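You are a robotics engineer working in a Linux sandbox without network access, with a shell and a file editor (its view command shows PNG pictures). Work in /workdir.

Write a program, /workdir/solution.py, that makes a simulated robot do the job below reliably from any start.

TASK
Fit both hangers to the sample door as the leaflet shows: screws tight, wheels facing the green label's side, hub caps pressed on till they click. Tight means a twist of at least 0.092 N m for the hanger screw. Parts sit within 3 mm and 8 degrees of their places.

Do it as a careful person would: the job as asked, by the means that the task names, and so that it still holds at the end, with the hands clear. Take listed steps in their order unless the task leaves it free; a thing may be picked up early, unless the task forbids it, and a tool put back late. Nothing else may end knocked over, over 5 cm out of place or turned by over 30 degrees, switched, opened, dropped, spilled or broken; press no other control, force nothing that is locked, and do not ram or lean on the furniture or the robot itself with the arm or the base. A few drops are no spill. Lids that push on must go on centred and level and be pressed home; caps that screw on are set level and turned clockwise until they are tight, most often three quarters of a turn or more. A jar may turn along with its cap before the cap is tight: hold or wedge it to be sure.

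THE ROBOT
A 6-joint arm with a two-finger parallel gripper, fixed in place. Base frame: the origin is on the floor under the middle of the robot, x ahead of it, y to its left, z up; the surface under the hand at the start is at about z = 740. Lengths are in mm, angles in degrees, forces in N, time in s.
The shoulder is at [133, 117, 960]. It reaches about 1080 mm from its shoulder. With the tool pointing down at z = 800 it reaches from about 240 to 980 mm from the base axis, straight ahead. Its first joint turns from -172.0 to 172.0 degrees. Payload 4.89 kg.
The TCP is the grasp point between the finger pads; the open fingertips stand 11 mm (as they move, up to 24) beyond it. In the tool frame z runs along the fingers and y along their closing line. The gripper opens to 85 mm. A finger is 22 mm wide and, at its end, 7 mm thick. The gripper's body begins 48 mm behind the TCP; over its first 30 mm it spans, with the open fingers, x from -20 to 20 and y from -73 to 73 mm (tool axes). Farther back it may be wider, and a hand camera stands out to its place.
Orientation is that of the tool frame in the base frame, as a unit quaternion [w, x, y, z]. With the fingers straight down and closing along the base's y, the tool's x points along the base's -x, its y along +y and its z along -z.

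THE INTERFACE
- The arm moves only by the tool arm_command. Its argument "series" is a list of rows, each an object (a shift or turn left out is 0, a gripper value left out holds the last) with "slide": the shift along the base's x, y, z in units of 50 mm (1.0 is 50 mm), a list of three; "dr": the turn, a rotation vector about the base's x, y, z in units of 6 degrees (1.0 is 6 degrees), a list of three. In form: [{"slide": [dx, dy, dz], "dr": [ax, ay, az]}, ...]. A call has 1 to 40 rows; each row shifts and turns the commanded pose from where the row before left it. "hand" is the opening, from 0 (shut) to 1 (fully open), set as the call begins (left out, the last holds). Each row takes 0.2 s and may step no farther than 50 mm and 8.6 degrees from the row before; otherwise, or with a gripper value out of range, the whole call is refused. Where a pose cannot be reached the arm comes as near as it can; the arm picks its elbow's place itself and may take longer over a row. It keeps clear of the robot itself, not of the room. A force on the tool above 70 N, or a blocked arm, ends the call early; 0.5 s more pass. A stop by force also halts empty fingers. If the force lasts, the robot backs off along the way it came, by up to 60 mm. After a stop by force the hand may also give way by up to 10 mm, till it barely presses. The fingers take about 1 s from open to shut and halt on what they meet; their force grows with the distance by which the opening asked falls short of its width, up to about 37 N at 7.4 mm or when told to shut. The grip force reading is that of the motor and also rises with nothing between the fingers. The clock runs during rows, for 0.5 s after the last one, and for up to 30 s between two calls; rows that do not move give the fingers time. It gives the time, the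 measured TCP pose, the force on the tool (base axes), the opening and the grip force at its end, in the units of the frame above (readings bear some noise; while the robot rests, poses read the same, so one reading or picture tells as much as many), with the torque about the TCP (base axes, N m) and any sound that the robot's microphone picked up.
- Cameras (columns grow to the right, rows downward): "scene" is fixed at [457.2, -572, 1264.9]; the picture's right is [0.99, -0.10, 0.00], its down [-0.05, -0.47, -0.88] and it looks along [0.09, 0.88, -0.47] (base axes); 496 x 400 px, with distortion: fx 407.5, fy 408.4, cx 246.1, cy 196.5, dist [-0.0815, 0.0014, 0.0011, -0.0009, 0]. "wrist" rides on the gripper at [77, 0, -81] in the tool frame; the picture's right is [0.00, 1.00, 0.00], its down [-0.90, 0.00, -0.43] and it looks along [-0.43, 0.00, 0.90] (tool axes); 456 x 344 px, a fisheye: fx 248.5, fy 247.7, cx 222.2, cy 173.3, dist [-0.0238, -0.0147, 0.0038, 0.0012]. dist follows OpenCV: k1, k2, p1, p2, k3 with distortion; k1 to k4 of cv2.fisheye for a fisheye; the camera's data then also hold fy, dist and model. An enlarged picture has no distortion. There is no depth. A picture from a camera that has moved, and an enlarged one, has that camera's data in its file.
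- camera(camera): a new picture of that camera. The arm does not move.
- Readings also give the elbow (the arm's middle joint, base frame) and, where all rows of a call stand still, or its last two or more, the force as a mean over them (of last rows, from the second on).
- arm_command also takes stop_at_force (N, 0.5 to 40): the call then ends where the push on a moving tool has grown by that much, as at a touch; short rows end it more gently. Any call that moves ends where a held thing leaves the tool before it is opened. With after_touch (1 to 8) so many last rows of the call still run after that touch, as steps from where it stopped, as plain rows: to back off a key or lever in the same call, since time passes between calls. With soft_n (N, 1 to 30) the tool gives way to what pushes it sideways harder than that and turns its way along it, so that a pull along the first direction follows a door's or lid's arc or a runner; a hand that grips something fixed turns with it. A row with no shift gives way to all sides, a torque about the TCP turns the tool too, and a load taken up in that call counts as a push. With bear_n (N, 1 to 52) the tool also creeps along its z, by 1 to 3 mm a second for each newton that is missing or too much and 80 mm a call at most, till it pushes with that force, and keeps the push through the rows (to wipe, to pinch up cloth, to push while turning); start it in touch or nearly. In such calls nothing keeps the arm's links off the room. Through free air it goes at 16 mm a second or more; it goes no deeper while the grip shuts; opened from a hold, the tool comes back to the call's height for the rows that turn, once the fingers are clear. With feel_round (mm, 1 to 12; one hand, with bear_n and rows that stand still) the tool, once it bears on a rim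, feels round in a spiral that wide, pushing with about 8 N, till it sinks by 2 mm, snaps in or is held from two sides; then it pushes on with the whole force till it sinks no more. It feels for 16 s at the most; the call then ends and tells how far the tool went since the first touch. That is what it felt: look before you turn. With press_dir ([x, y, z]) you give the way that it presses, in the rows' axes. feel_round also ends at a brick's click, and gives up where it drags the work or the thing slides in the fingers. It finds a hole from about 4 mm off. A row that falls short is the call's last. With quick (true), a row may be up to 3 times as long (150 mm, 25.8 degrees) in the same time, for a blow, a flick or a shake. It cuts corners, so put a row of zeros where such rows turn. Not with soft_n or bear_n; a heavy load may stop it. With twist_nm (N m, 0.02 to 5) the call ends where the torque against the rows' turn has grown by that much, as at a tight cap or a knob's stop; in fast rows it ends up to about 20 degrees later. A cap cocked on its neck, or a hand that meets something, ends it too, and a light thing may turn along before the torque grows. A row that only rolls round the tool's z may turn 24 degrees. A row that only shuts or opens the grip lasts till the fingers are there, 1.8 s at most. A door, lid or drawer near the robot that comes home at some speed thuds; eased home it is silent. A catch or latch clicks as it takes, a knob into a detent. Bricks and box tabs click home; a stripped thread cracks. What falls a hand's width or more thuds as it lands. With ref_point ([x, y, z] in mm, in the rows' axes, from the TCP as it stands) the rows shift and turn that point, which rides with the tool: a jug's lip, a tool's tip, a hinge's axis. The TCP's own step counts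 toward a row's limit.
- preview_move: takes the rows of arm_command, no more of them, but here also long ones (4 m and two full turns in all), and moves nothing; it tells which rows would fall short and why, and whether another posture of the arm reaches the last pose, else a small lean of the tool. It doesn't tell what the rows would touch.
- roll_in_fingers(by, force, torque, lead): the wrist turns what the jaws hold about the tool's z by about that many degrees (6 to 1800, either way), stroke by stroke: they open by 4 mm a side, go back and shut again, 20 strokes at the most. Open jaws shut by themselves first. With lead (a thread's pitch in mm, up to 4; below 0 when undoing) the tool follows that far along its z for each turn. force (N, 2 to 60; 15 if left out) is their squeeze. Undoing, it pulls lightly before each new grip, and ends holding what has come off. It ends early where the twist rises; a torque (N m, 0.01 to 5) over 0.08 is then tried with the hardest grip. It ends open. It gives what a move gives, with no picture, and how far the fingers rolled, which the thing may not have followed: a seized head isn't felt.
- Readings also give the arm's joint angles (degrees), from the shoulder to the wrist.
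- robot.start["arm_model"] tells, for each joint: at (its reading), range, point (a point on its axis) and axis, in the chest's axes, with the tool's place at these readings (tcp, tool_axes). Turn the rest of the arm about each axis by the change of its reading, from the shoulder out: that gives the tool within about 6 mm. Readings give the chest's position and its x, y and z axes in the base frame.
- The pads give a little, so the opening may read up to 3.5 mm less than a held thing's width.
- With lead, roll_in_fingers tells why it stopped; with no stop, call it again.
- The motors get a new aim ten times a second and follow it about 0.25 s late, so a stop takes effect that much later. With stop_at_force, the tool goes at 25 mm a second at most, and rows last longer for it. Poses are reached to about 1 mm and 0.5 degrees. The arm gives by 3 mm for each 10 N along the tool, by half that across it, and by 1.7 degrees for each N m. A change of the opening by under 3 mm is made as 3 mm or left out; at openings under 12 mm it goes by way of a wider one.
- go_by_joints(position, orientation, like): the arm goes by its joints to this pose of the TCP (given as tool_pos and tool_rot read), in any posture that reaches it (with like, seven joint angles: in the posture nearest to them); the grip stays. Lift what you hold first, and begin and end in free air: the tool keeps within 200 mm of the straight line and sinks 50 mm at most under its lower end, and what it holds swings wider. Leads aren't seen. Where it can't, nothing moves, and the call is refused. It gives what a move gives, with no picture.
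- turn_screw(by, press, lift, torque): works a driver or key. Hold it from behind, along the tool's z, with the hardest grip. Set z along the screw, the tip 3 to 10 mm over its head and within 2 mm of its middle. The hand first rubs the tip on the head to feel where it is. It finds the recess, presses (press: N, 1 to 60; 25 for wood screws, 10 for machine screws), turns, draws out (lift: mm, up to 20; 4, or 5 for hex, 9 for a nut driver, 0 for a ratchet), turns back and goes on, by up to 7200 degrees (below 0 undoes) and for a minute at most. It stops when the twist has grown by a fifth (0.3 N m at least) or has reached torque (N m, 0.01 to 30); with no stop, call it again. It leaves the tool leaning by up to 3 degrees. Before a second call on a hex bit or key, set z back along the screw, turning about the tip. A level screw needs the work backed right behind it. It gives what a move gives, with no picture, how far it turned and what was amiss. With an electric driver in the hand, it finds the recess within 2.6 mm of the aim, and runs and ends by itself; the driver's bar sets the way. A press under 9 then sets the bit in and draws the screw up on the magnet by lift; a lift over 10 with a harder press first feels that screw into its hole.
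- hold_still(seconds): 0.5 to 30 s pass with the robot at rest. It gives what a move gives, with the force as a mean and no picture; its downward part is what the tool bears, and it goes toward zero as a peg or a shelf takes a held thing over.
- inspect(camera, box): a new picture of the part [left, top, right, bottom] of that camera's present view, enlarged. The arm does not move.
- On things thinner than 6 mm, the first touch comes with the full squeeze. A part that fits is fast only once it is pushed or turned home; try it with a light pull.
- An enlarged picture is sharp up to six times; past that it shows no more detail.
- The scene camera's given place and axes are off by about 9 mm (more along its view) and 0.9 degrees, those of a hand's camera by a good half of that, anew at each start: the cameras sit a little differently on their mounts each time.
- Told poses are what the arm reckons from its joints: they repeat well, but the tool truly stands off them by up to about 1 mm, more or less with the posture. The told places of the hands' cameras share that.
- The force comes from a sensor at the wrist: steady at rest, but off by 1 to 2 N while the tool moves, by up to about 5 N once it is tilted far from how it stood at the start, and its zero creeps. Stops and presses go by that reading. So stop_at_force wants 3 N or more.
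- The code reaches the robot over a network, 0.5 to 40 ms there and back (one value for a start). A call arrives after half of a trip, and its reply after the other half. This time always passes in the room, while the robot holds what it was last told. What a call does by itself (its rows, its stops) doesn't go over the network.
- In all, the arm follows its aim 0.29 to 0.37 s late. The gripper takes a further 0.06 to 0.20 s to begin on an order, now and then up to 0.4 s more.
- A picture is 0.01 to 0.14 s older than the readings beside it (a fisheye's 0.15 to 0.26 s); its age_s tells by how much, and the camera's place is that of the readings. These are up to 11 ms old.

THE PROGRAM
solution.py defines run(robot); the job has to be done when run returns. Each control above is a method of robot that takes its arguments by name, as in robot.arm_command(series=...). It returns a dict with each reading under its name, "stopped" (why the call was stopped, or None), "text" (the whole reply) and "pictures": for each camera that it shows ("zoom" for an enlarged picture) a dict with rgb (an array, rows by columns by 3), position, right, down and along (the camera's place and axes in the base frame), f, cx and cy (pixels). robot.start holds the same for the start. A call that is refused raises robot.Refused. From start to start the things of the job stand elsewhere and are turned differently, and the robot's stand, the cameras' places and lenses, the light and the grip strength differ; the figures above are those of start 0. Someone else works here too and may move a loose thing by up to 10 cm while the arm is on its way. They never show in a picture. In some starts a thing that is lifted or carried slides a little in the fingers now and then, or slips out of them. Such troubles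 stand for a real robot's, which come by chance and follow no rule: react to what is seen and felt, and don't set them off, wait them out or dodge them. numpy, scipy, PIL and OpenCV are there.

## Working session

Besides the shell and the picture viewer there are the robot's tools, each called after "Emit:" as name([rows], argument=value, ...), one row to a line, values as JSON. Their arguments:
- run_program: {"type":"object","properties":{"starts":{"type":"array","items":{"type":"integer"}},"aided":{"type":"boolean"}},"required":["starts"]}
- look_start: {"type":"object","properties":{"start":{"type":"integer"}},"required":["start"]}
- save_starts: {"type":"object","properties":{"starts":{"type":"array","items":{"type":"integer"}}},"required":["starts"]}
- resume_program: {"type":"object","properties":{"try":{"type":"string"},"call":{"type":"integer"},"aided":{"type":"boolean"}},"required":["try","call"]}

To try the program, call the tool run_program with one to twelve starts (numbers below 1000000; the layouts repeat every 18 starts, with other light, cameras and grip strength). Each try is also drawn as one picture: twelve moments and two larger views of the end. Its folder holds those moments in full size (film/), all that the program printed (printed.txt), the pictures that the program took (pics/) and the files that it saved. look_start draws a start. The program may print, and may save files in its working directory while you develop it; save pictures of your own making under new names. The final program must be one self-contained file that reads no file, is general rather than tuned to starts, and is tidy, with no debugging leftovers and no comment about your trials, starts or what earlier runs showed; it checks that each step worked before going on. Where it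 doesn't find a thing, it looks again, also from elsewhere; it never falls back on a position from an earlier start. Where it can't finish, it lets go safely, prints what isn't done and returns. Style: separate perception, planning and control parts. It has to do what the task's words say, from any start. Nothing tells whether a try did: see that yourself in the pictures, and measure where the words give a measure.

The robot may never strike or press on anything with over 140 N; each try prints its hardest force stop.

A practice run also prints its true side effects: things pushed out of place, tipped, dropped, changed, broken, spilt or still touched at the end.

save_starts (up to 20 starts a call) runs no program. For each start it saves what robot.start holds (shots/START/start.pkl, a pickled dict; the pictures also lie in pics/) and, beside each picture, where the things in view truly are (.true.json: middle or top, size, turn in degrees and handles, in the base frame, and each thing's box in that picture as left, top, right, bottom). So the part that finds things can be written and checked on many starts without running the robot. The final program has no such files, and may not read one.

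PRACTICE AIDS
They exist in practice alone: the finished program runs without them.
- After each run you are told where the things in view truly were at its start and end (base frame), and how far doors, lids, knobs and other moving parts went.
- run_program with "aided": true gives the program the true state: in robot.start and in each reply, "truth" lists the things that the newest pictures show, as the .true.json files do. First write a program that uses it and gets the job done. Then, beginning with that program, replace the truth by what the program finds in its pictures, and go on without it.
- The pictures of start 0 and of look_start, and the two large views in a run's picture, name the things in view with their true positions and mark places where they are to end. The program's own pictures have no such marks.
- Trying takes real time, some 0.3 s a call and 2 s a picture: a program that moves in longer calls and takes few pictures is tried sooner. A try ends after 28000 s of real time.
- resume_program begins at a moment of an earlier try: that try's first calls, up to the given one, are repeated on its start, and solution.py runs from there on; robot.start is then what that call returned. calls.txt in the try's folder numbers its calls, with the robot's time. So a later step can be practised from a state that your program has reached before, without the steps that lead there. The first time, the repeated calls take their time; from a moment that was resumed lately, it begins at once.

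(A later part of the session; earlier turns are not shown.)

Emit:
run_program(starts=[0,2,3,4,5,6,7,8])

```text
start 0: the program ran to its end; ended at 60 s after 50 calls; force stops 0; side effects: none; picture: runs/038_start0/film.png
truly, at the start (base frame, mm): hanger bracket middle [578.0, 464.0, 753.0], turned 155.0 degrees; axle post middle [796.0, 518.0, 755.0], turned 99.0 degrees; nylon wheel middle [649.0, 615.0, 745.0], turned -91.0 degrees; hanger bracket middle [592.0, 227.0, 753.0], turned -94.0 degrees; axle post middle [582.0, 323.0, 755.0], turned -138.0 degrees; nylon wheel middle [767.0, 451.0, 745.0], turned 10.0 degrees; hanger screw middle [497.0, -36.0, 743.0], turned -115.0 degrees; hanger screw middle [476.0, 311.0, 743.0], turned 75.0 degrees; hanger screw middle [550.0, -101.0, 743.0], turned 173.0 degrees; hub cap middle [841.0, 152.0, 745.0], turned 164.0 degrees; screw block middle [620.0, -10.0, 750.0], turned -90.0 degrees; rubber door stop middle [635.0, -210.0, 750.0], turned -90.0 degrees; fittings box lid flap middle [627.0, -323.0, 741.0], turned to 0.0 degrees (shut 90.0, open 0.0); electric cross screwdriver middle [856.0, -28.0, 899.0], turned -73.0 degrees; pull handle middle [760.0, -210.0, 750.0], turned -2.0 degrees; fittings box left lid wing middle [511.0, -411.0, 741.0], turned to 0.0 degrees (shut 90.0, open 0.0)
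truly, at the end (base frame, mm): hanger bracket middle [578.0, 464.0, 753.0], turned 155.0 degrees; axle post middle [796.0, 518.0, 755.0], turned 99.0 degrees; nylon wheel middle [649.0, 615.0, 745.0], turned -91.0 degrees; hanger bracket middle [592.0, 227.0, 753.0], turned -94.0 degrees; axle post middle [582.0, 323.0, 755.0], turned -138.0 degrees; nylon wheel middle [767.0, 451.0, 745.0], turned 10.0 degrees; hanger screw middle [497.0, -36.0, 743.0], turned -115.0 degrees; hub cap middle [750.0, 223.0, 745.0], turned -22.0 degrees; hanger screw middle [550.0, -101.0, 743.0], turned 173.0 degrees; hub cap middle [841.0, 152.0, 745.0], turned 164.0 degrees; electric cross screwdriver middle [856.0, -28.0, 899.0], turned -73.0 degrees; way bar (green end pushed in: it drives in; red: o middle [851.0, -29.0, 848.0], slid to 5.0 (shut -5.0, open 5.0); electric cross screwdriver shaft middle [856.0, -28.0, 795.0], turned to -0.0 degrees (shut 0.0, open 360.0); tool block middle [857.0, -28.0, 775.0], turned -73.0 degrees; pull handle middle [760.0, -210.0, 750.0], turned -2.0 degrees; rubber door stop middle [635.0, -210.0, 750.0], turned -90.0 degrees
truly, parts that move: fittings box lid flap turns from 90 (shut) to 0 (open) degrees: 0 at the start, 0 to 0 on the way, 0 at the end; fittings box left lid wing turns from 90 (shut) to 0 (open) degrees: 0 at the start, 0 to 0 on the way, 0 at the end; way bar (green end pushed in: it drives in; red: o slides from -5 (shut) to 5 (open) mm: 5 at the start, 5 to 5 on the way, 5 at the end; electric cross screwdriver shaft turns from 0 (shut) to 360 (open) degrees: -0 at the start, -0 to -0 on the way, -0 at the end

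start 2: the program ran to its end; ended at 59 s after 50 calls; force stops 0; side effects: none; picture: runs/038_start2/film.png
truly, at the start (base frame, mm): hanger bracket middle [555.0, 429.0, 753.0], turned 4.0 degrees; axle post middle [670.0, 418.0, 755.0], turned 43.0 degrees; nylon wheel middle [405.0, -31.0, 745.0], turned 131.0 degrees; hanger bracket middle [620.0, 513.0, 753.0], turned -60.0 degrees; axle post middle [509.0, 154.0, 755.0], turned 47.0 degrees; hanger screw middle [384.0, 55.0, 743.0], turned 45.0 degrees; hanger screw middle [409.0, 87.0, 743.0], turned 139.0 degrees; hub cap middle [513.0, 31.0, 745.0], turned -68.0 degrees; hanger screw middle [449.0, 111.0, 744.0], turned -75.0 degrees; hub cap middle [376.0, 253.0, 745.0], turned -39.0 degrees; electric cross screwdriver middle [749.0, -76.0, 899.0], turned -105.0 degrees; screw block middle [520.0, -60.0, 750.0], turned -90.0 degrees; way bar (green end pushed in: it drives in; red: o middle [744.0, -74.0, 848.0], slid to 5.0 (shut -5.0, open 5.0); rubber door stop middle [535.0, -260.0, 750.0], turned -90.0 degrees; tool block middle [750.0, -76.0, 775.0], turned -105.0 degrees; pull handle middle [660.0, -260.0, 750.0], turned -2.0 degrees
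truly, at the end (base frame, mm): hanger bracket middle [555.0, 429.0, 753.0], turned 4.0 degrees; axle post middle [670.0, 418.0, 755.0], turned 43.0 degrees; nylon wheel middle [405.0, -31.0, 745.0], turned 131.0 degrees; hanger bracket middle [620.0, 513.0, 753.0], turned -60.0 degrees; axle post middle [509.0, 154.0, 755.0], turned 47.0 degrees; nylon wheel middle [626.0, 236.0, 745.0], turned -80.0 degrees; hanger screw middle [384.0, 55.0, 743.0], turned 45.0 degrees; hub cap middle [513.0, 31.0, 745.0], turned -68.0 degrees; hub cap middle [376.0, 253.0, 745.0], turned -39.0 degrees; electric cross screwdriver middle [749.0, -76.0, 899.0], turned -105.0 degrees; way bar (green end pushed in: it drives in; red: o middle [744.0, -74.0, 848.0], slid to 5.0 (shut -5.0, open 5.0); tool block middle [750.0, -76.0, 775.0], turned -105.0 degrees; pull handle middle [660.0, -260.0, 750.0], turned -2.0 degrees; rubber door stop middle [535.0, -260.0, 750.0], turned -90.0 degrees
truly, parts that move: way bar (green end pushed in: it drives in; red: o slides from -5 (shut) to 5 (open) mm: 5 at the start, 5 to 5 on the way, 5 at the end; fittings box lid flap turns from 90 (shut) to 0 (open) degrees: 0 at the start, 0 to 0 on the way, 0 at the end

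start 3: the program ran to its end; ended at 62 s after 50 calls; force stops 0; side effects: none; picture: runs/038_start3/film.png
truly, at the start (base frame, mm): hanger bracket middle [832.0, 405.0, 753.0], turned -67.0 degrees; axle post middle [581.0, 395.0, 755.0], turned 73.0 degrees; nylon wheel middle [736.0, 505.0, 745.0], turned -74.0 degrees; hanger bracket middle [646.0, 269.0, 753.0], turned 80.0 degrees; axle post middle [682.0, 557.0, 755.0], turned 96.0 degrees; nylon wheel middle [564.0, 47.0, 745.0], turned 156.0 degrees; hanger screw middle [567.0, 201.0, 743.0], turned -174.0 degrees; hanger screw middle [590.0, 143.0, 743.0], turned 70.0 degrees; hub cap middle [517.0, 135.0, 745.0], turned 73.0 degrees; hanger screw middle [610.0, 34.0, 743.0], turned 123.0 degrees; hanger screw middle [579.0, 306.0, 743.0], turned -115.0 degrees; hub cap middle [646.0, 382.0, 745.0], turned -36.0 degrees
truly, at the end (base frame, mm): hanger bracket middle [832.0, 405.0, 753.0], turned -67.0 degrees; axle post middle [581.0, 395.0, 755.0], turned 73.0 degrees; nylon wheel middle [736.0, 505.0, 745.0], turned -74.0 degrees; hanger bracket middle [646.0, 269.0, 753.0], turned 80.0 degrees; axle post middle [682.0, 557.0, 755.0], turned 96.0 degrees; hub cap middle [646.0, 382.0, 745.0], turned -36.0 degrees; electric cross screwdriver middle [809.0, 30.0, 899.0], turned -119.0 degrees; pull handle middle [810.0, -210.0, 750.0], turned -2.0 degrees; tool block middle [810.0, 29.0, 775.0], turned -119.0 degrees; rubber door stop middle [685.0, -210.0, 750.0], turned -90.0 degrees
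truly, parts that move: way bar (green end pushed in: it drives in; red: o slides from -5 (shut) to 5 (open) mm: 5 at the start, 5 to 5 on the way, 5 at the end; electric cross screwdriver shaft turns from 0 (shut) to 360 (open) degrees: -0 at the start, -0 to -0 on the way, -0 at the end

start 4: the program ran to its end; ended at 62 s after 51 calls; force stops 0; side effects: none; picture: runs/038_start4/film.png
truly, at the start (base frame, mm): hanger bracket middle [590.0, 541.0, 753.0], turned 106.0 degrees; axle post middle [761.0, 619.0, 755.0], turned 131.0 degrees; nylon wheel middle [581.0, 390.0, 745.0], turned 76.0 degrees; hanger bracket middle [595.0, 662.0, 753.0], turned 77.0 degrees; axle post middle [734.0, 713.0, 755.0], turned -119.0 degrees; nylon wheel middle [544.0, 295.0, 745.0], turned -4.0 degrees; hanger screw middle [480.0, 284.0, 743.0], turned 63.0 degrees; hanger screw middle [473.0, 327.0, 743.0], turned -113.0 degrees; hub cap middle [522.0, 201.0, 745.0], turned -86.0 degrees; hub cap middle [501.0, 111.0, 745.0], turned -163.0 degrees; electric cross screwdriver middle [731.0, 109.0, 899.0], turned -69.0 degrees; way bar (green end pushed in: it drives in; red: o middle [726.0, 107.0, 848.0], slid to 5.0 (shut -5.0, open 5.0); rubber door stop middle [635.0, -60.0, 750.0], turned -90.0 degrees; fittings box lid flap middle [627.0, -173.0, 741.0], turned to 0.0 degrees (shut 90.0, open 0.0); pull handle middle [760.0, -60.0, 750.0], turned -2.0 degrees; tool block middle [732.0, 109.0, 775.0], turned -69.0 degrees
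truly, at the end (base frame, mm): hanger bracket middle [590.0, 541.0, 753.0], turned 106.0 degrees; axle post middle [761.0, 619.0, 755.0], turned 131.0 degrees; nylon wheel middle [581.0, 390.0, 745.0], turned 76.0 degrees; hanger bracket middle [595.0, 662.0, 753.0], turned 77.0 degrees; axle post middle [734.0, 713.0, 755.0], turned -119.0 degrees; nylon wheel middle [544.0, 295.0, 745.0], turned -4.0 degrees; hub cap middle [522.0, 201.0, 745.0], turned -86.0 degrees; hanger screw middle [590.0, 12.0, 743.0], turned -128.0 degrees; hub cap middle [501.0, 111.0, 745.0], turned -163.0 degrees; electric cross screwdriver middle [731.0, 109.0, 899.0], turned -69.0 degrees; way bar (green end pushed in: it drives in; red: o middle [726.0, 107.0, 848.0], slid to 5.0 (shut -5.0, open 5.0); electric cross screwdriver shaft middle [731.0, 109.0, 795.0], turned to -0.0 degrees (shut 0.0, open 360.0); pull handle middle [760.0, -60.0, 750.0], turned -2.0 degrees; tool block middle [732.0, 109.0, 775.0], turned -69.0 degrees; rubber door stop middle [635.0, -60.0, 750.0], turned -90.0 degrees
truly, parts that move: way bar (green end pushed in: it drives in; red: o slides from -5 (shut) to 5 (open) mm: 5 at the start, 5 to 5 on the way, 5 at the end; fittings box lid flap turns from 90 (shut) to 0 (open) degrees: 0 at the start, 0 to 0 on the way, 0 at the end; electric cross screwdriver shaft turns from 0 (shut) to 360 (open) degrees: -0 at the start, -0 to -0 on the way, -0 at the end

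start 5: the program ran to its end; ended at 60 s after 52 calls; force stops 0; side effects: none; picture: runs/038_start5/film.png
truly, at the start (base frame, mm): hanger bracket middle [946.0, -264.0, 753.0], turned -26.0 degrees; axle post middle [655.0, -238.0, 755.0], turned 2.0 degrees; nylon wheel middle [697.0, -442.0, 745.0], turned 26.0 degrees; hanger bracket middle [859.0, -326.0, 753.0], turned -16.0 degrees; axle post middle [768.0, 2.0, 755.0], turned -130.0 degrees; nylon wheel middle [737.0, -85.0, 745.0], turned 68.0 degrees; hanger screw middle [507.0, -230.0, 743.0], turned 136.0 degrees; hanger screw middle [476.0, -387.0, 743.0], turned 84.0 degrees; hub cap middle [445.0, -448.0, 745.0], turned 107.0 degrees; hanger screw middle [606.0, -403.0, 743.0], turned 118.0 degrees; hanger screw middle [561.0, -306.0, 744.0], turned -131.0 degrees; hub cap middle [787.0, -141.0, 745.0], turned -62.0 degrees
truly, at the end (base frame, mm): hanger bracket middle [946.0, -264.0, 753.0], turned -26.0 degrees; axle post middle [655.0, -238.0, 755.0], turned 2.0 degrees; nylon wheel middle [697.0, -442.0, 745.0], turned 26.0 degrees; hanger bracket middle [859.0, -326.0, 753.0], turned -16.0 degrees; axle post middle [768.0, 2.0, 755.0], turned -130.0 degrees; nylon wheel middle [737.0, -85.0, 745.0], turned 68.0 degrees; hub cap middle [445.0, -448.0, 745.0], turned 107.0 degrees; hub cap middle [787.0, -141.0, 745.0], turned -62.0 degrees; electric cross screwdriver middle [604.0, -529.0, 899.0], turned -133.0 degrees; way bar (green end pushed in: it drives in; red: o middle [601.0, -526.0, 848.0], slid to 5.0 (shut -5.0, open 5.0); tool block middle [605.0, -529.0, 775.0], turned -133.0 degrees; pull handle middle [495.0, -650.0, 750.0], turned -47.0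 degrees; rubber door stop middle [407.0, -562.0, 750.0], turned -135.0 degrees
truly, parts that move: way bar (green end pushed in: it drives in; red: o slides from -5 (shut) to 5 (open) mm: 5 at the start, 5 to 5 on the way, 5 at the end; electric cross screwdriver shaft turns from 0 (shut) to 360 (open) degrees: -0 at the start, -0 to -0 on the way, -0 at the end

start 6: the program ran to its end; ended at 60 s after 50 calls; force stops 0; side effects: none; picture: runs/038_start6/film.png
truly, at the start (base frame, mm): hanger bracket middle [710.0, 556.0, 753.0], turned 180.0 degrees; axle post middle [459.0, 494.0, 755.0], turned -27.0 degrees; nylon wheel middle [611.0, 611.0, 745.0], turned -48.0 degrees; hanger bracket middle [616.0, 705.0, 753.0], turned 135.0 degrees; axle post middle [693.0, 392.0, 755.0], turned -146.0 degrees; nylon wheel middle [477.0, 112.0, 745.0], turned 180.0 degrees; hanger screw middle [479.0, 229.0, 743.0], turned 42.0 degrees; hanger screw middle [630.0, 130.0, 743.0], turned -177.0 degrees; hub cap middle [522.0, 53.0, 745.0], turned 163.0 degrees; electric cross screwdriver middle [755.0, 130.0, 899.0], turned -90.0 degrees; screw block middle [570.0, 90.0, 750.0], turned -90.0 degrees; way bar (green end pushed in: it drives in; red: o middle [750.0, 130.0, 848.0], slid to 5.0 (shut -5.0, open 5.0)
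truly, at the end (base frame, mm): hanger bracket middle [710.0, 556.0, 753.0], turned 180.0 degrees; axle post middle [459.0, 494.0, 755.0], turned -27.0 degrees; hanger bracket middle [616.0, 705.0, 753.0], turned 135.0 degrees; axle post middle [693.0, 392.0, 755.0], turned -146.0 degrees; nylon wheel middle [477.0, 112.0, 745.0], turned 180.0 degrees; hanger screw middle [479.0, 229.0, 743.0], turned 42.0 degrees; hub cap middle [662.0, 328.0, 745.0], turned 94.0 degrees; hanger screw middle [630.0, 130.0, 743.0], turned -177.0 degrees; hub cap middle [522.0, 53.0, 745.0], turned 163.0 degrees; electric cross screwdriver middle [755.0, 130.0, 899.0], turned -90.0 degrees; pull handle middle [710.0, -110.0, 750.0], turned -2.0 degrees; electric cross screwdriver shaft middle [755.0, 130.0, 795.0], turned to -0.0 degrees (shut 0.0, open 360.0); tool block middle [756.0, 130.0, 775.0], turned -90.0 degrees; rubber door stop middle [585.0, -110.0, 750.0], turned -90.0 degrees
truly, parts that move: way bar (green end pushed in: it drives in; red: o slides from -5 (shut) to 5 (open) mm: 5 at the start, 5 to 5 on the way, 5 at the end; electric cross screwdriver shaft turns from 0 (shut) to 360 (open) degrees: -0 at the start, -0 to -0 on the way, -0 at the end; fittings box lid flap turns from 90 (shut) to 0 (open) degrees: 0 at the start, 0 to 0 on the way, 0 at the end

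start 7: the program ran to its end; ended at 67 s after 51 calls; force stops 0; side effects: none; picture: runs/038_start7/film.png
truly, at the start (base frame, mm): hanger bracket middle [511.0, 450.0, 753.0], turned 84.0 degrees; axle post middle [577.0, 502.0, 755.0], turned 154.0 degrees; nylon wheel middle [462.0, 224.0, 745.0], turned -77.0 degrees; hanger bracket middle [660.0, 638.0, 753.0], turned 66.0 degrees; axle post middle [456.0, 526.0, 755.0], turned 95.0 degrees; nylon wheel middle [546.0, 205.0, 745.0], turned -108.0 degrees; hub cap middle [445.0, 481.0, 745.0], turned -174.0 degrees; hanger screw middle [485.0, 106.0, 743.0], turned 130.0 degrees; hub cap middle [626.0, -91.0, 745.0], turned 33.0 degrees
truly, at the end (base frame, mm): hanger bracket middle [511.0, 450.0, 753.0], turned 84.0 degrees; axle post middle [577.0, 502.0, 755.0], turned 154.0 degrees; nylon wheel middle [462.0, 224.0, 745.0], turned -77.0 degrees; hanger bracket middle [660.0, 638.0, 753.0], turned 66.0 degrees; axle post middle [456.0, 526.0, 755.0], turned 95.0 degrees; nylon wheel middle [546.0, 205.0, 745.0], turned -108.0 degrees; hub cap middle [445.0, 481.0, 745.0], turned -174.0 degrees; hanger screw middle [485.0, 106.0, 743.0], turned 130.0 degrees; hub cap middle [626.0, -91.0, 745.0], turned 33.0 degrees; electric cross screwdriver middle [710.0, 29.0, 899.0], turned -54.0 degrees; way bar (green end pushed in: it drives in; red: o middle [707.0, 26.0, 848.0], slid to 5.0 (shut -5.0, open 5.0); electric cross screwdriver shaft middle [711.0, 29.0, 795.0], turned to -0.0 degrees (shut 0.0, open 360.0); tool block middle [711.0, 30.0, 775.0], turned -54.0 degrees; pull handle middle [710.0, -160.0, 750.0], turned -2.0 degrees; rubber door stop middle [585.0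, -160.0, 750.0], turned -90.0 degrees
truly, parts that move: way bar (green end pushed in: it drives in; red: o slides from -5 (shut) to 5 (open) mm: 5 at the start, 5 to 5 on the way, 5 at the end; electric cross screwdriver shaft turns from 0 (shut) to 360 (open) degrees: -0 at the start, -0 to -0 on the way, -0 at the end; fittings box lid flap turns from 90 (shut) to 0 (open) degrees: 0 at the start, 0 to 0 on the way, 0 at the end

start 8: the program ran to its end; ended at 67 s after 51 calls; force stops 0; side effects: none; picture: runs/038_start8/film.png
truly, at the start (base frame, mm): hanger bracket middle [450.0, 670.0, 753.0], turned -17.0 degrees; axle post middle [508.0, 597.0, 755.0], turned -60.0 degrees; nylon wheel middle [571.0, 363.0, 745.0], turned -82.0 degrees; hanger bracket middle [519.0, 442.0, 753.0], turned 18.0 degrees; axle post middle [583.0, 559.0, 755.0], turned 99.0 degrees; hanger screw middle [508.0, 263.0, 743.0], turned 145.0 degrees; hub cap middle [591.0, 431.0, 745.0], turned -53.0 degrees; hub cap middle [417.0, 326.0, 745.0], turned 108.0 degrees
truly, at the end (base frame, mm): hanger bracket middle [450.0, 670.0, 753.0], turned -17.0 degrees; axle post middle [508.0, 597.0, 755.0], turned -60.0 degrees; nylon wheel middle [571.0, 363.0, 745.0], turned -82.0 degrees; hanger bracket middle [519.0, 442.0, 753.0], turned 18.0 degrees; axle post middle [583.0, 559.0, 755.0], turned 99.0 degrees; nylon wheel middle [710.0, 308.0, 745.0], turned 126.0 degrees; hub cap middle [417.0, 326.0, 745.0], turned 108.0 degrees; electric cross screwdriver middle [652.0, 16.0, 899.0], turned -84.0 degrees; way bar (green end pushed in: it drives in; red: o middle [647.0, 16.0, 848.0], slid to 5.0 (shut -5.0, open 5.0); electric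 cross screwdriver shaft middle [652.0, 16.0, 795.0], turned to -0.0 degrees (shut 0.0, open 360.0); tool block middle [653.0, 16.0, 775.0], turned -84.0 degrees; pull handle middle [710.0, -110.0, 750.0], turned -2.0 degrees; rubber door stop middle [585.0, -110.0, 750.0], turned -90.0 degrees
truly, parts that move: way bar (green end pushed in: it drives in; red: o slides from -5 (shut) to 5 (open) mm: 5 at the start, 5 to 5 on the way, 5 at the end; electric cross screwdriver shaft turns from 0 (shut) to 360 (open) degrees: -0 at the start, -0 to -0 on the way, -0 at the end; fittings box lid flap turns from 90 (shut) to 0 (open) degrees: 0 at the start, 0 to 0 on the way, 0 at the end
```

Emit:
run_program(starts=[9,10,11,12,13,14,15,16,17])

```text
start 9: the program ran to its end; ended at 67 s after 51 calls; force stops 0; side effects: none; picture: runs/039_start9/film.png
truly, at the start (base frame, mm): hanger bracket middle [676.0, 556.0, 753.0], turned -5.0 degrees; axle post middle [587.0, 666.0, 755.0], turned 27.0 degrees; nylon wheel middle [698.0, 408.0, 745.0], turned 15.0 degrees; hanger bracket middle [538.0, 383.0, 753.0], turned 30.0 degrees; axle post middle [603.0, 245.0, 755.0], turned -47.0 degrees; nylon wheel middle [642.0, 333.0, 745.0], turned -104.0 degrees; hanger screw middle [625.0, 163.0, 743.0], turned -102.0 degrees; hub cap middle [784.0, 150.0, 745.0], turned 41.0 degrees; hanger screw middle [523.0, 187.0, 743.0], turned 137.0 degrees; hanger screw middle [595.0, 68.0, 743.0], turned -175.0 degrees; hub cap middle [554.0, 119.0, 745.0], turned -59.0 degrees
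truly, at the end (base frame, mm): hanger bracket middle [676.0, 556.0, 753.0], turned -5.0 degrees; axle post middle [587.0, 666.0, 755.0], turned 27.0 degrees; nylon wheel middle [698.0, 408.0, 745.0], turned 15.0 degrees; hanger bracket middle [538.0, 383.0, 753.0], turned 30.0 degrees; axle post middle [603.0, 245.0, 755.0], turned -47.0 degrees; nylon wheel middle [642.0, 333.0, 745.0], turned -104.0 degrees; hanger screw middle [625.0, 163.0, 743.0], turned -102.0 degrees; hub cap middle [784.0, 150.0, 745.0], turned 41.0 degrees; hanger screw middle [523.0, 187.0, 743.0], turned 137.0 degrees; hanger screw middle [595.0, 68.0, 743.0], turned -175.0 degrees; hub cap middle [554.0, 119.0, 745.0], turned -59.0 degrees; electric cross screwdriver middle [771.0, 44.0, 899.0], turned -87.0 degrees; way bar (green end pushed in: it drives in; red: o middle [766.0, 43.0, 848.0], slid to 5.0 (shut -5.0, open 5.0); electric cross screwdriver shaft middle [772.0, 44.0, 795.0], turned to -0.0 degrees (shut 0.0, open 360.0); pull handle middle [810.0, -110.0, 750.0], turned -2.0 degrees; tool block middle [772.0, 44.0, 775.0], turned -87.0 degrees
truly, parts that move: way bar (green end pushed in: it drives in; red: o slides from -5 (shut) to 5 (open) mm: 5 at the start, 5 to 5 on the way, 5 at the end; electric cross screwdriver shaft turns from 0 (shut) to 360 (open) degrees: -0 at the start, -0 to -0 on the way, -0 at the end

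start 10: the program ran to its end; ended at 62 s after 51 calls; force stops 0; side effects: none; picture: runs/039_start10/film.png
truly, at the start (base frame, mm): hanger bracket middle [513.0, 770.0, 753.0], turned 54.0 degrees; axle post middle [621.0, 631.0, 755.0], turned 52.0 degrees; nylon wheel middle [523.0, 453.0, 745.0], turned 68.0 degrees; hanger bracket middle [405.0, 429.0, 753.0], turned 107.0 degrees; axle post middle [441.0, 581.0, 755.0], turned -8.0 degrees; nylon wheel middle [427.0, 235.0, 745.0], turned 0.0 degrees; hanger screw middle [467.0, 440.0, 743.0], turned 69.0 degrees; hanger screw middle [473.0, 218.0, 743.0], turned 142.0 degrees; hanger screw middle [447.0, 138.0, 743.0], turned 152.0 degrees; hanger screw middle [472.0, 364.0, 743.0], turned -117.0 degrees; hub cap middle [531.0, 360.0, 745.0], turned 108.0 degrees
truly, at the end (base frame, mm): hanger bracket middle [513.0, 770.0, 753.0], turned 54.0 degrees; axle post middle [621.0, 631.0, 755.0], turned 52.0 degrees; nylon wheel middle [523.0, 453.0, 745.0], turned 68.0 degrees; hanger bracket middle [405.0, 429.0, 753.0], turned 107.0 degrees; axle post middle [441.0, 581.0, 755.0], turned -8.0 degrees; nylon wheel middle [427.0, 235.0, 745.0], turned 0.0 degrees; hanger screw middle [467.0, 440.0, 743.0], turned 69.0 degrees; hub cap middle [637.0, 461.0, 745.0], turned 31.0 degrees; hub cap middle [531.0, 360.0, 745.0], turned 108.0 degrees; electric cross screwdriver middle [710.0, 169.0, 899.0], turned -74.0 degrees; electric cross screwdriver shaft middle [710.0, 169.0, 795.0], turned to -0.0 degrees (shut 0.0, open 360.0); pull handle middle [660.0, -60.0, 750.0], turned -2.0 degrees; tool block middle [711.0, 169.0, 775.0], turned -74.0 degrees; rubber door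 stop middle [535.0, -60.0, 750.0], turned -90.0 degrees
truly, parts that move: way bar (green end pushed in: it drives in; red: o slides from -5 (shut) to 5 (open) mm: 5 at the start, 5 to 5 on the way, 5 at the end; electric cross screwdriver shaft turns from 0 (shut) to 360 (open) degrees: -0 at the start, -0 to -0 on the way, -0 at the end; fittings box lid flap turns from 90 (shut) to 0 (open) degrees: 0 at the start, 0 to 0 on the way, 0 at the end

start 11: the program ran to its end; ended at 58 s after 50 calls; force stops 0; side effects: none; picture: runs/039_start11/film.png
truly, at the start (base frame, mm): hanger bracket middle [540.0, 364.0, 753.0], turned 100.0 degrees; axle post middle [568.0, 296.0, 755.0], turned -89.0 degrees; nylon wheel middle [498.0, 533.0, 745.0], turned -114.0 degrees; hanger bracket middle [750.0, 686.0, 753.0], turned 125.0 degrees; axle post middle [589.0, 644.0, 755.0], turned -126.0 degrees; nylon wheel middle [818.0, 509.0, 745.0], turned -17.0 degrees; hanger screw middle [638.0, 9.0, 743.0], turned -33.0 degrees; hanger screw middle [497.0, 174.0, 743.0], turned 129.0 degrees; hub cap middle [812.0, 372.0, 745.0], turned 97.0 degrees; hanger screw middle [514.0, 46.0, 743.0], turned -136.0 degrees; hub cap middle [500.0, 283.0, 745.0], turned 67.0 degrees; electric cross screwdriver middle [760.0, 157.0, 899.0], turned -83.0 degrees; way bar (green end pushed in: it drives in; red: o middle [756.0, 156.0, 848.0], slid to 5.0 (shut -5.0, open 5.0); screw block middle [620.0, 90.0, 750.0], turned -90.0 degrees; tool block middle [762.0, 157.0, 775.0], turned -83.0 degrees; rubber door stop middle [635.0, -110.0, 750.0], turned -90.0 degrees
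truly, at the end (base frame, mm): hanger bracket middle [540.0, 364.0, 753.0], turned 100.0 degrees; axle post middle [568.0, 296.0, 755.0], turned -89.0 degrees; nylon wheel middle [498.0, 533.0, 745.0], turned -114.0 degrees; hanger bracket middle [750.0, 686.0, 753.0], turned 125.0 degrees; axle post middle [589.0, 644.0, 755.0], turned -126.0 degrees; nylon wheel middle [818.0, 509.0, 745.0], turned -17.0 degrees; hanger screw middle [638.0, 9.0, 743.0], turned -33.0 degrees; hanger screw middle [497.0, 174.0, 743.0], turned 129.0 degrees; hub cap middle [812.0, 372.0, 745.0], turned 97.0 degrees; hanger screw middle [514.0, 46.0, 743.0], turned -136.0 degrees; hub cap middle [500.0, 283.0, 745.0], turned 67.0 degrees; electric cross screwdriver middle [760.0, 157.0, 899.0], turned -83.0 degrees; way bar (green end pushed in: it drives in; red: o middle [756.0, 156.0, 848.0], slid to 5.0 (shut -5.0, open 5.0); pull handle middle [760.0, -110.0, 750.0], turned -2.0 degrees; tool block middle [762.0, 157.0, 775.0], turned -83.0 degrees; rubber door stop middle [635.0, -110.0, 750.0], turned -90.0 degrees
truly, parts that move: way bar (green end pushed in: it drives in; red: o slides from -5 (shut) to 5 (open) mm: 5 at the start, 5 to 5 on the way, 5 at the end; electric cross screwdriver shaft turns from 0 (shut) to 360 (open) degrees: -0 at the start, -0 to -0 on the way, -0 at the end

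start 12: the program ran to its end; ended at 61 s after 51 calls; force stops 0; side effects: none; picture: runs/039_start12/film.png
truly, at the start (base frame, mm): hanger bracket middle [557.0, 718.0, 753.0], turned -105.0 degrees; axle post middle [659.0, 629.0, 755.0], turned 33.0 degrees; nylon wheel middle [473.0, 465.0, 745.0], turned 179.0 degrees; hanger bracket middle [724.0, 717.0, 753.0], turned 92.0 degrees; axle post middle [619.0, 435.0, 755.0], turned 146.0 degrees; nylon wheel middle [549.0, 180.0, 745.0], turned 145.0 degrees; hub cap middle [565.0, 449.0, 745.0], turned -173.0 degrees; electric cross screwdriver middle [781.0, 104.0, 899.0], turned -94.0 degrees; way bar (green end pushed in: it drives in; red: o middle [776.0, 104.0, 848.0], slid to 5.0 (shut -5.0, open 5.0); rubber door stop middle [635.0, -60.0, 750.0], turned -90.0 degrees; screw block middle [620.0, 140.0, 750.0], turned -90.0 degrees; fittings box lid flap middle [627.0, -173.0, 741.0], turned to 0.0 degrees (shut 90.0, open 0.0); pull handle middle [760.0, -60.0, 750.0], turned -2.0 degrees; tool block middle [782.0, 104.0, 775.0], turned -94.0 degrees; fittings box left lid wing middle [511.0, -261.0, 741.0], turned to 0.0 degrees (shut 90.0, open 0.0)
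truly, at the end (base frame, mm): hanger bracket middle [557.0, 718.0, 753.0], turned -105.0 degrees; axle post middle [659.0, 629.0, 755.0], turned 33.0 degrees; nylon wheel middle [473.0, 465.0, 745.0], turned 179.0 degrees; hanger bracket middle [724.0, 717.0, 753.0], turned 92.0 degrees; axle post middle [619.0, 435.0, 755.0], turned 146.0 degrees; nylon wheel middle [549.0, 180.0, 745.0], turned 145.0 degrees; hub cap middle [762.0, 431.0, 745.0], turned -27.0 degrees; hub cap middle [565.0, 449.0, 745.0], turned -173.0 degrees; electric cross screwdriver middle [781.0, 104.0, 899.0], turned -94.0 degrees; way bar (green end pushed in: it drives in; red: o middle [776.0, 104.0, 848.0], slid to 5.0 (shut -5.0, open 5.0); tool block middle [782.0, 104.0, 775.0], turned -94.0 degrees; pull handle middle [760.0, -60.0, 750.0], turned -2.0 degrees; rubber door stop middle [635.0, -60.0, 750.0], turned -90.0 degrees
truly, parts that move: way bar (green end pushed in: it drives in; red: o slides from -5 (shut) to 5 (open) mm: 5 at the start, 5 to 5 on the way, 5 at the end; fittings box lid flap turns from 90 (shut) to 0 (open) degrees: 0 at the start, 0 to 0 on the way, 0 at the end; fittings box left lid wing turns from 90 (shut) to 0 (open) degrees: 0 at the start, 0 to 0 on the way, 0 at the end; electric cross screwdriver shaft turns from 0 (shut) to 360 (open) degrees: -0 at the start, -0 to -0 on the way, -0 at the end

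start 13: the program ran to its end; ended at 64 s after 52 calls; force stops 0; side effects: none; picture: runs/039_start13/film.png
truly, at the start (base frame, mm): hanger bracket middle [872.0, -41.0, 753.0], turned 168.0 degrees; axle post middle [742.0, -220.0, 755.0], turned 157.0 degrees; nylon wheel middle [1005.0, -134.0, 745.0], turned -9.0 degrees; hanger bracket middle [764.0, -50.0, 753.0], turned -60.0 degrees; axle post middle [662.0, -90.0, 755.0], turned -13.0 degrees; hub cap middle [536.0, -297.0, 745.0], turned -21.0 degrees; hub cap middle [465.0, -406.0, 745.0], turned 5.0 degrees; screw block middle [538.0, -410.0, 750.0], turned -135.0 degrees; electric cross screwdriver middle [684.0, -567.0, 899.0], turned -113.0 degrees; way bar (green end pushed in: it drives in; red: o middle [680.0, -565.0, 848.0], slid to 5.0 (shut -5.0, open 5.0)
truly, at the end (base frame, mm): hanger bracket middle [872.0, -41.0, 753.0], turned 168.0 degrees; axle post middle [742.0, -220.0, 755.0], turned 157.0 degrees; nylon wheel middle [1005.0, -134.0, 745.0], turned -9.0 degrees; hanger bracket middle [764.0, -50.0, 753.0], turned -60.0 degrees; axle post middle [662.0, -90.0, 755.0], turned -13.0 degrees; nylon wheel middle [849.0, -262.0, 745.0], turned 64.0 degrees; hub cap middle [536.0, -297.0, 745.0], turned -21.0 degrees; hub cap middle [465.0, -406.0, 745.0], turned 5.0 degrees; electric cross screwdriver middle [684.0, -567.0, 899.0], turned -113.0 degrees; way bar (green end pushed in: it drives in; red: o middle [680.0, -565.0, 848.0], slid to 5.0 (shut -5.0, open 5.0); tool block middle [685.0, -567.0, 775.0], turned -113.0 degrees; pull handle middle [495.0, -650.0, 750.0], turned -47.0 degrees; rubber door stop middle [407.0, -562.0, 750.0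], turned -135.0 degrees
truly, parts that move: way bar (green end pushed in: it drives in; red: o slides from -5 (shut) to 5 (open) mm: 5 at the start, 5 to 5 on the way, 5 at the end; fittings box lid flap turns from 90 (shut) to 0 (open) degrees: 0 at the start, 0 to 0 on the way, 0 at the end; electric cross screwdriver shaft turns from 0 (shut) to 360 (open) degrees: -0 at the start, -0 to -0 on the way, -0 at the end

start 14: the program ran to its end; ended at 62 s after 51 calls; force stops 0; side effects: none; picture: runs/039_start14/film.png
truly, at the start (base frame, mm): hanger bracket middle [648.0, 725.0, 753.0], turned -52.0 degrees; axle post middle [449.0, 713.0, 755.0], turned -79.0 degrees; nylon wheel middle [512.0, 437.0, 745.0], turned 20.0 degrees; hanger bracket middle [629.0, 642.0, 753.0], turned -16.0 degrees; axle post middle [457.0, 578.0, 755.0], turned 78.0 degrees; nylon wheel middle [715.0, 401.0, 745.0], turned -180.0 degrees; hub cap middle [588.0, 328.0, 745.0], turned -145.0 degrees; hub cap middle [473.0, 246.0, 745.0], turned 72.0 degrees
truly, at the end (base frame, mm): hanger bracket middle [648.0, 725.0, 753.0], turned -52.0 degrees; axle post middle [449.0, 713.0, 755.0], turned -79.0 degrees; nylon wheel middle [512.0, 437.0, 745.0], turned 20.0 degrees; hanger bracket middle [629.0, 642.0, 753.0], turned -16.0 degrees; axle post middle [457.0, 578.0, 755.0], turned 78.0 degrees; nylon wheel middle [715.0, 401.0, 745.0], turned -180.0 degrees; hub cap middle [588.0, 328.0, 745.0], turned -145.0 degrees; hub cap middle [473.0, 246.0, 745.0], turned 72.0 degrees; electric cross screwdriver middle [710.0, 99.0, 899.0], turned -55.0 degrees; way bar (green end pushed in: it drives in; red: o middle [706.0, 97.0, 848.0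], slid to 5.0 (shut -5.0, open 5.0); tool block middle [711.0, 100.0, 775.0], turned -55.0 degrees; pull handle middle [710.0, -60.0, 750.0], turned -2.0 degrees; rubber door stop middle [585.0, -60.0, 750.0], turned -90.0 degrees
truly, parts that move: way bar (green end pushed in: it drives in; red: o slides from -5 (shut) to 5 (open) mm: 5 at the start, 5 to 5 on the way, 5 at the end; electric cross screwdriver shaft turns from 0 (shut) to 360 (open) degrees: -0 at the start, -0 to -0 on the way, -0 at the end; fittings box lid flap turns from 90 (shut) to 0 (open) degrees: 0 at the start, 0 to 0 on the way, 0 at the end

start 15: the program ran to its end; ended at 58 s after 50 calls; force stops 0; side effects: none; picture: runs/039_start15/film.png
truly, at the start (base frame, mm): hanger bracket middle [692.0, 699.0, 753.0], turned -94.0 degrees; axle post middle [691.0, 595.0, 755.0], turned 85.0 degrees; nylon wheel middle [454.0, 222.0, 745.0], turned -26.0 degrees; hanger bracket middle [567.0, 610.0, 753.0], turned -110.0 degrees; axle post middle [463.0, 368.0, 755.0], turned -128.0 degrees; nylon wheel middle [520.0, 176.0, 745.0], turned 4.0 degrees; hanger screw middle [483.0, 3.0, 743.0], turned 115.0 degrees; hanger screw middle [505.0, 71.0, 743.0], turned 123.0 degrees; hub cap middle [560.0, 538.0, 745.0], turned 65.0 degrees; hanger screw middle [517.0, -86.0, 743.0], turned 158.0 degrees; hub cap middle [583.0, 371.0, 745.0], turned 112.0 degrees; electric cross screwdriver middle [687.0, -26.0, 899.0], turned -100.0 degrees; way bar (green end pushed in: it drives in; red: o middle [682.0, -26.0, 848.0], slid to 5.0 (shut -5.0, open 5.0); screw block middle [570.0, 40.0, 750.0], turned -90.0 degrees; tool block middle [688.0, -27.0, 775.0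], turned -100.0 degrees; rubber door stop middle [585.0, -160.0, 750.0], turned -90.0 degrees
truly, at the end (base frame, mm): hanger bracket middle [692.0, 699.0, 753.0], turned -94.0 degrees; axle post middle [691.0, 595.0, 755.0], turned 85.0 degrees; nylon wheel middle [454.0, 222.0, 745.0], turned -26.0 degrees; hanger bracket middle [567.0, 610.0, 753.0], turned -110.0 degrees; axle post middle [463.0, 368.0, 755.0], turned -128.0 degrees; nylon wheel middle [520.0, 176.0, 745.0], turned 4.0 degrees; hub cap middle [560.0, 538.0, 745.0], turned 65.0 degrees; hub cap middle [583.0, 371.0, 745.0], turned 112.0 degrees; electric cross screwdriver middle [687.0, -26.0, 899.0], turned -100.0 degrees; way bar (green end pushed in: it drives in; red: o middle [682.0, -26.0, 848.0], slid to 5.0 (shut -5.0, open 5.0); tool block middle [688.0, -27.0, 775.0], turned -100.0 degrees; pull handle middle [710.0, -160.0, 750.0], turned -2.0 degrees; rubber door stop middle [585.0, -160.0, 750.0], turned -90.0 degrees
truly, parts that move: way bar (green end pushed in: it drives in; red: o slides from -5 (shut) to 5 (open) mm: 5 at the start, 5 to 5 on the way, 5 at the end; electric cross screwdriver shaft turns from 0 (shut) to 360 (open) degrees: -0 at the start, -0 to -0 on the way, -0 at the end

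start 16: the program ran to its end; ended at 61 s after 50 calls; force stops 0; side effects: none; picture: runs/039_start16/film.png
truly, at the start (base frame, mm): hanger bracket middle [718.0, 730.0, 753.0], turned 163.0 degrees; axle post middle [530.0, 529.0, 755.0], turned -56.0 degrees; nylon wheel middle [791.0, 549.0, 745.0], turned 150.0 degrees; hanger bracket middle [578.0, 621.0, 753.0], turned -15.0 degrees; axle post middle [594.0, 485.0, 755.0], turned 1.0 degrees; nylon wheel middle [569.0, 196.0, 745.0], turned 176.0 degrees; hanger screw middle [660.0, 257.0, 743.0], turned -165.0 degrees; hanger screw middle [605.0, 418.0, 743.0], turned 128.0 degrees; hub cap middle [582.0, 130.0, 745.0], turned 63.0 degrees; hanger screw middle [554.0, 62.0, 743.0], turned 84.0 degrees; hanger screw middle [626.0, 174.0, 743.0], turned 145.0 degrees; hub cap middle [581.0, 276.0, 745.0], turned 99.0 degrees
truly, at the end (base frame, mm): hanger bracket middle [718.0, 730.0, 753.0], turned 163.0 degrees; axle post middle [530.0, 529.0, 755.0], turned -56.0 degrees; nylon wheel middle [791.0, 549.0, 745.0], turned 150.0 degrees; hanger bracket middle [578.0, 621.0, 753.0], turned -15.0 degrees; axle post middle [594.0, 485.0, 755.0], turned 1.0 degrees; nylon wheel middle [569.0, 196.0, 745.0], turned 176.0 degrees; hanger screw middle [660.0, 257.0, 743.0], turned -165.0 degrees; hub cap middle [582.0, 130.0, 745.0], turned 63.0 degrees; hanger screw middle [554.0, 62.0, 743.0], turned 84.0 degrees; hanger screw middle [626.0, 174.0, 743.0], turned 145.0 degrees; hub cap middle [581.0, 276.0, 745.0], turned 99.0 degrees; electric cross screwdriver middle [788.0, 62.0, 899.0], turned -127.0 degrees; way bar (green end pushed in: it drives in; red: o middle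 [785.0, 65.0, 848.0], slid to 5.0 (shut -5.0, open 5.0); electric cross screwdriver shaft middle [789.0, 62.0, 795.0], turned to -0.0 degrees (shut 0.0, open 360.0); pull handle middle [810.0, -160.0, 750.0], turned -2.0 degrees; tool block middle [789.0, 62.0, 775.0], turned -127.0 degrees
truly, parts that move: way bar (green end pushed in: it drives in; red: o slides from -5 (shut) to 5 (open) mm: 5 at the start, 5 to 5 on the way, 5 at the end; electric cross screwdriver shaft turns from 0 (shut) to 360 (open) degrees: -0 at the start, -0 to -0 on the way, -0 at the end

start 17: the program ran to its end; ended at 59 s after 51 calls; force stops 0; side effects: none; picture: runs/039_start17/film.png
truly, at the start (base frame, mm): hanger bracket middle [721.0, 628.0, 753.0], turned 35.0 degrees; axle post middle [486.0, 400.0, 755.0], turned 25.0 degrees; nylon wheel middle [616.0, 587.0, 745.0], turned 11.0 degrees; hanger bracket middle [418.0, 510.0, 753.0], turned -138.0 degrees; axle post middle [689.0, 413.0, 755.0], turned -172.0 degrees; nylon wheel middle [474.0, 273.0, 745.0], turned -61.0 degrees; hanger screw middle [370.0, 197.0, 743.0], turned -164.0 degrees; hub cap middle [379.0, 351.0, 745.0], turned -70.0 degrees; hub cap middle [424.0, 269.0, 745.0], turned -133.0 degrees; electric cross screwdriver middle [751.0, 104.0, 899.0], turned -61.0 degrees; way bar (green end pushed in: it drives in; red: o middle [747.0, 101.0, 848.0], slid to 5.0 (shut -5.0, open 5.0); rubber door stop middle [535.0, -110.0, 750.0], turned -90.0 degrees; pull handle middle [660.0, -110.0, 750.0], turned -2.0 degrees; screw block middle [520.0, 90.0, 750.0], turned -90.0 degrees; tool block middle [752.0, 104.0, 775.0], turned -61.0 degrees; fittings box lid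 flap middle [527.0, -223.0, 741.0], turned to 0.0 degrees (shut 90.0, open 0.0)
truly, at the end (base frame, mm): hanger bracket middle [721.0, 628.0, 753.0], turned 35.0 degrees; axle post middle [486.0, 400.0, 755.0], turned 25.0 degrees; nylon wheel middle [616.0, 587.0, 745.0], turned 11.0 degrees; hanger bracket middle [418.0, 510.0, 753.0], turned -138.0 degrees; axle post middle [689.0, 413.0, 755.0], turned -172.0 degrees; nylon wheel middle [474.0, 273.0, 745.0], turned -61.0 degrees; hanger screw middle [677.0, -43.0, 743.0], turned -73.0 degrees; hub cap middle [379.0, 351.0, 745.0], turned -70.0 degrees; hanger screw middle [607.0, 120.0, 743.0], turned 58.0 degrees; hub cap middle [424.0, 269.0, 745.0], turned -133.0 degrees; electric cross screwdriver middle [751.0, 104.0, 899.0], turned -61.0 degrees; way bar (green end pushed in: it drives in; red: o middle [747.0, 101.0, 848.0], slid to 5.0 (shut -5.0, open 5.0); pull handle middle [660.0, -110.0, 750.0], turned -2.0 degrees; tool block middle [752.0, 104.0, 775.0], turned -61.0 degrees; rubber door stop middle [535.0, -110.0, 750.0], turned -90.0 degrees
truly, parts that move: way bar (green end pushed in: it drives in; red: o slides from -5 (shut) to 5 (open) mm: 5 at the start, 5 to 5 on the way, 5 at the end; fittings box lid flap turns from 90 (shut) to 0 (open) degrees: 0 at the start, 0 to 0 on the way, 0 at the end; electric cross screwdriver shaft turns from 0 (shut) to 360 (open) degrees: -0 at the start, -0 to -0 on the way, -0 at the end
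```

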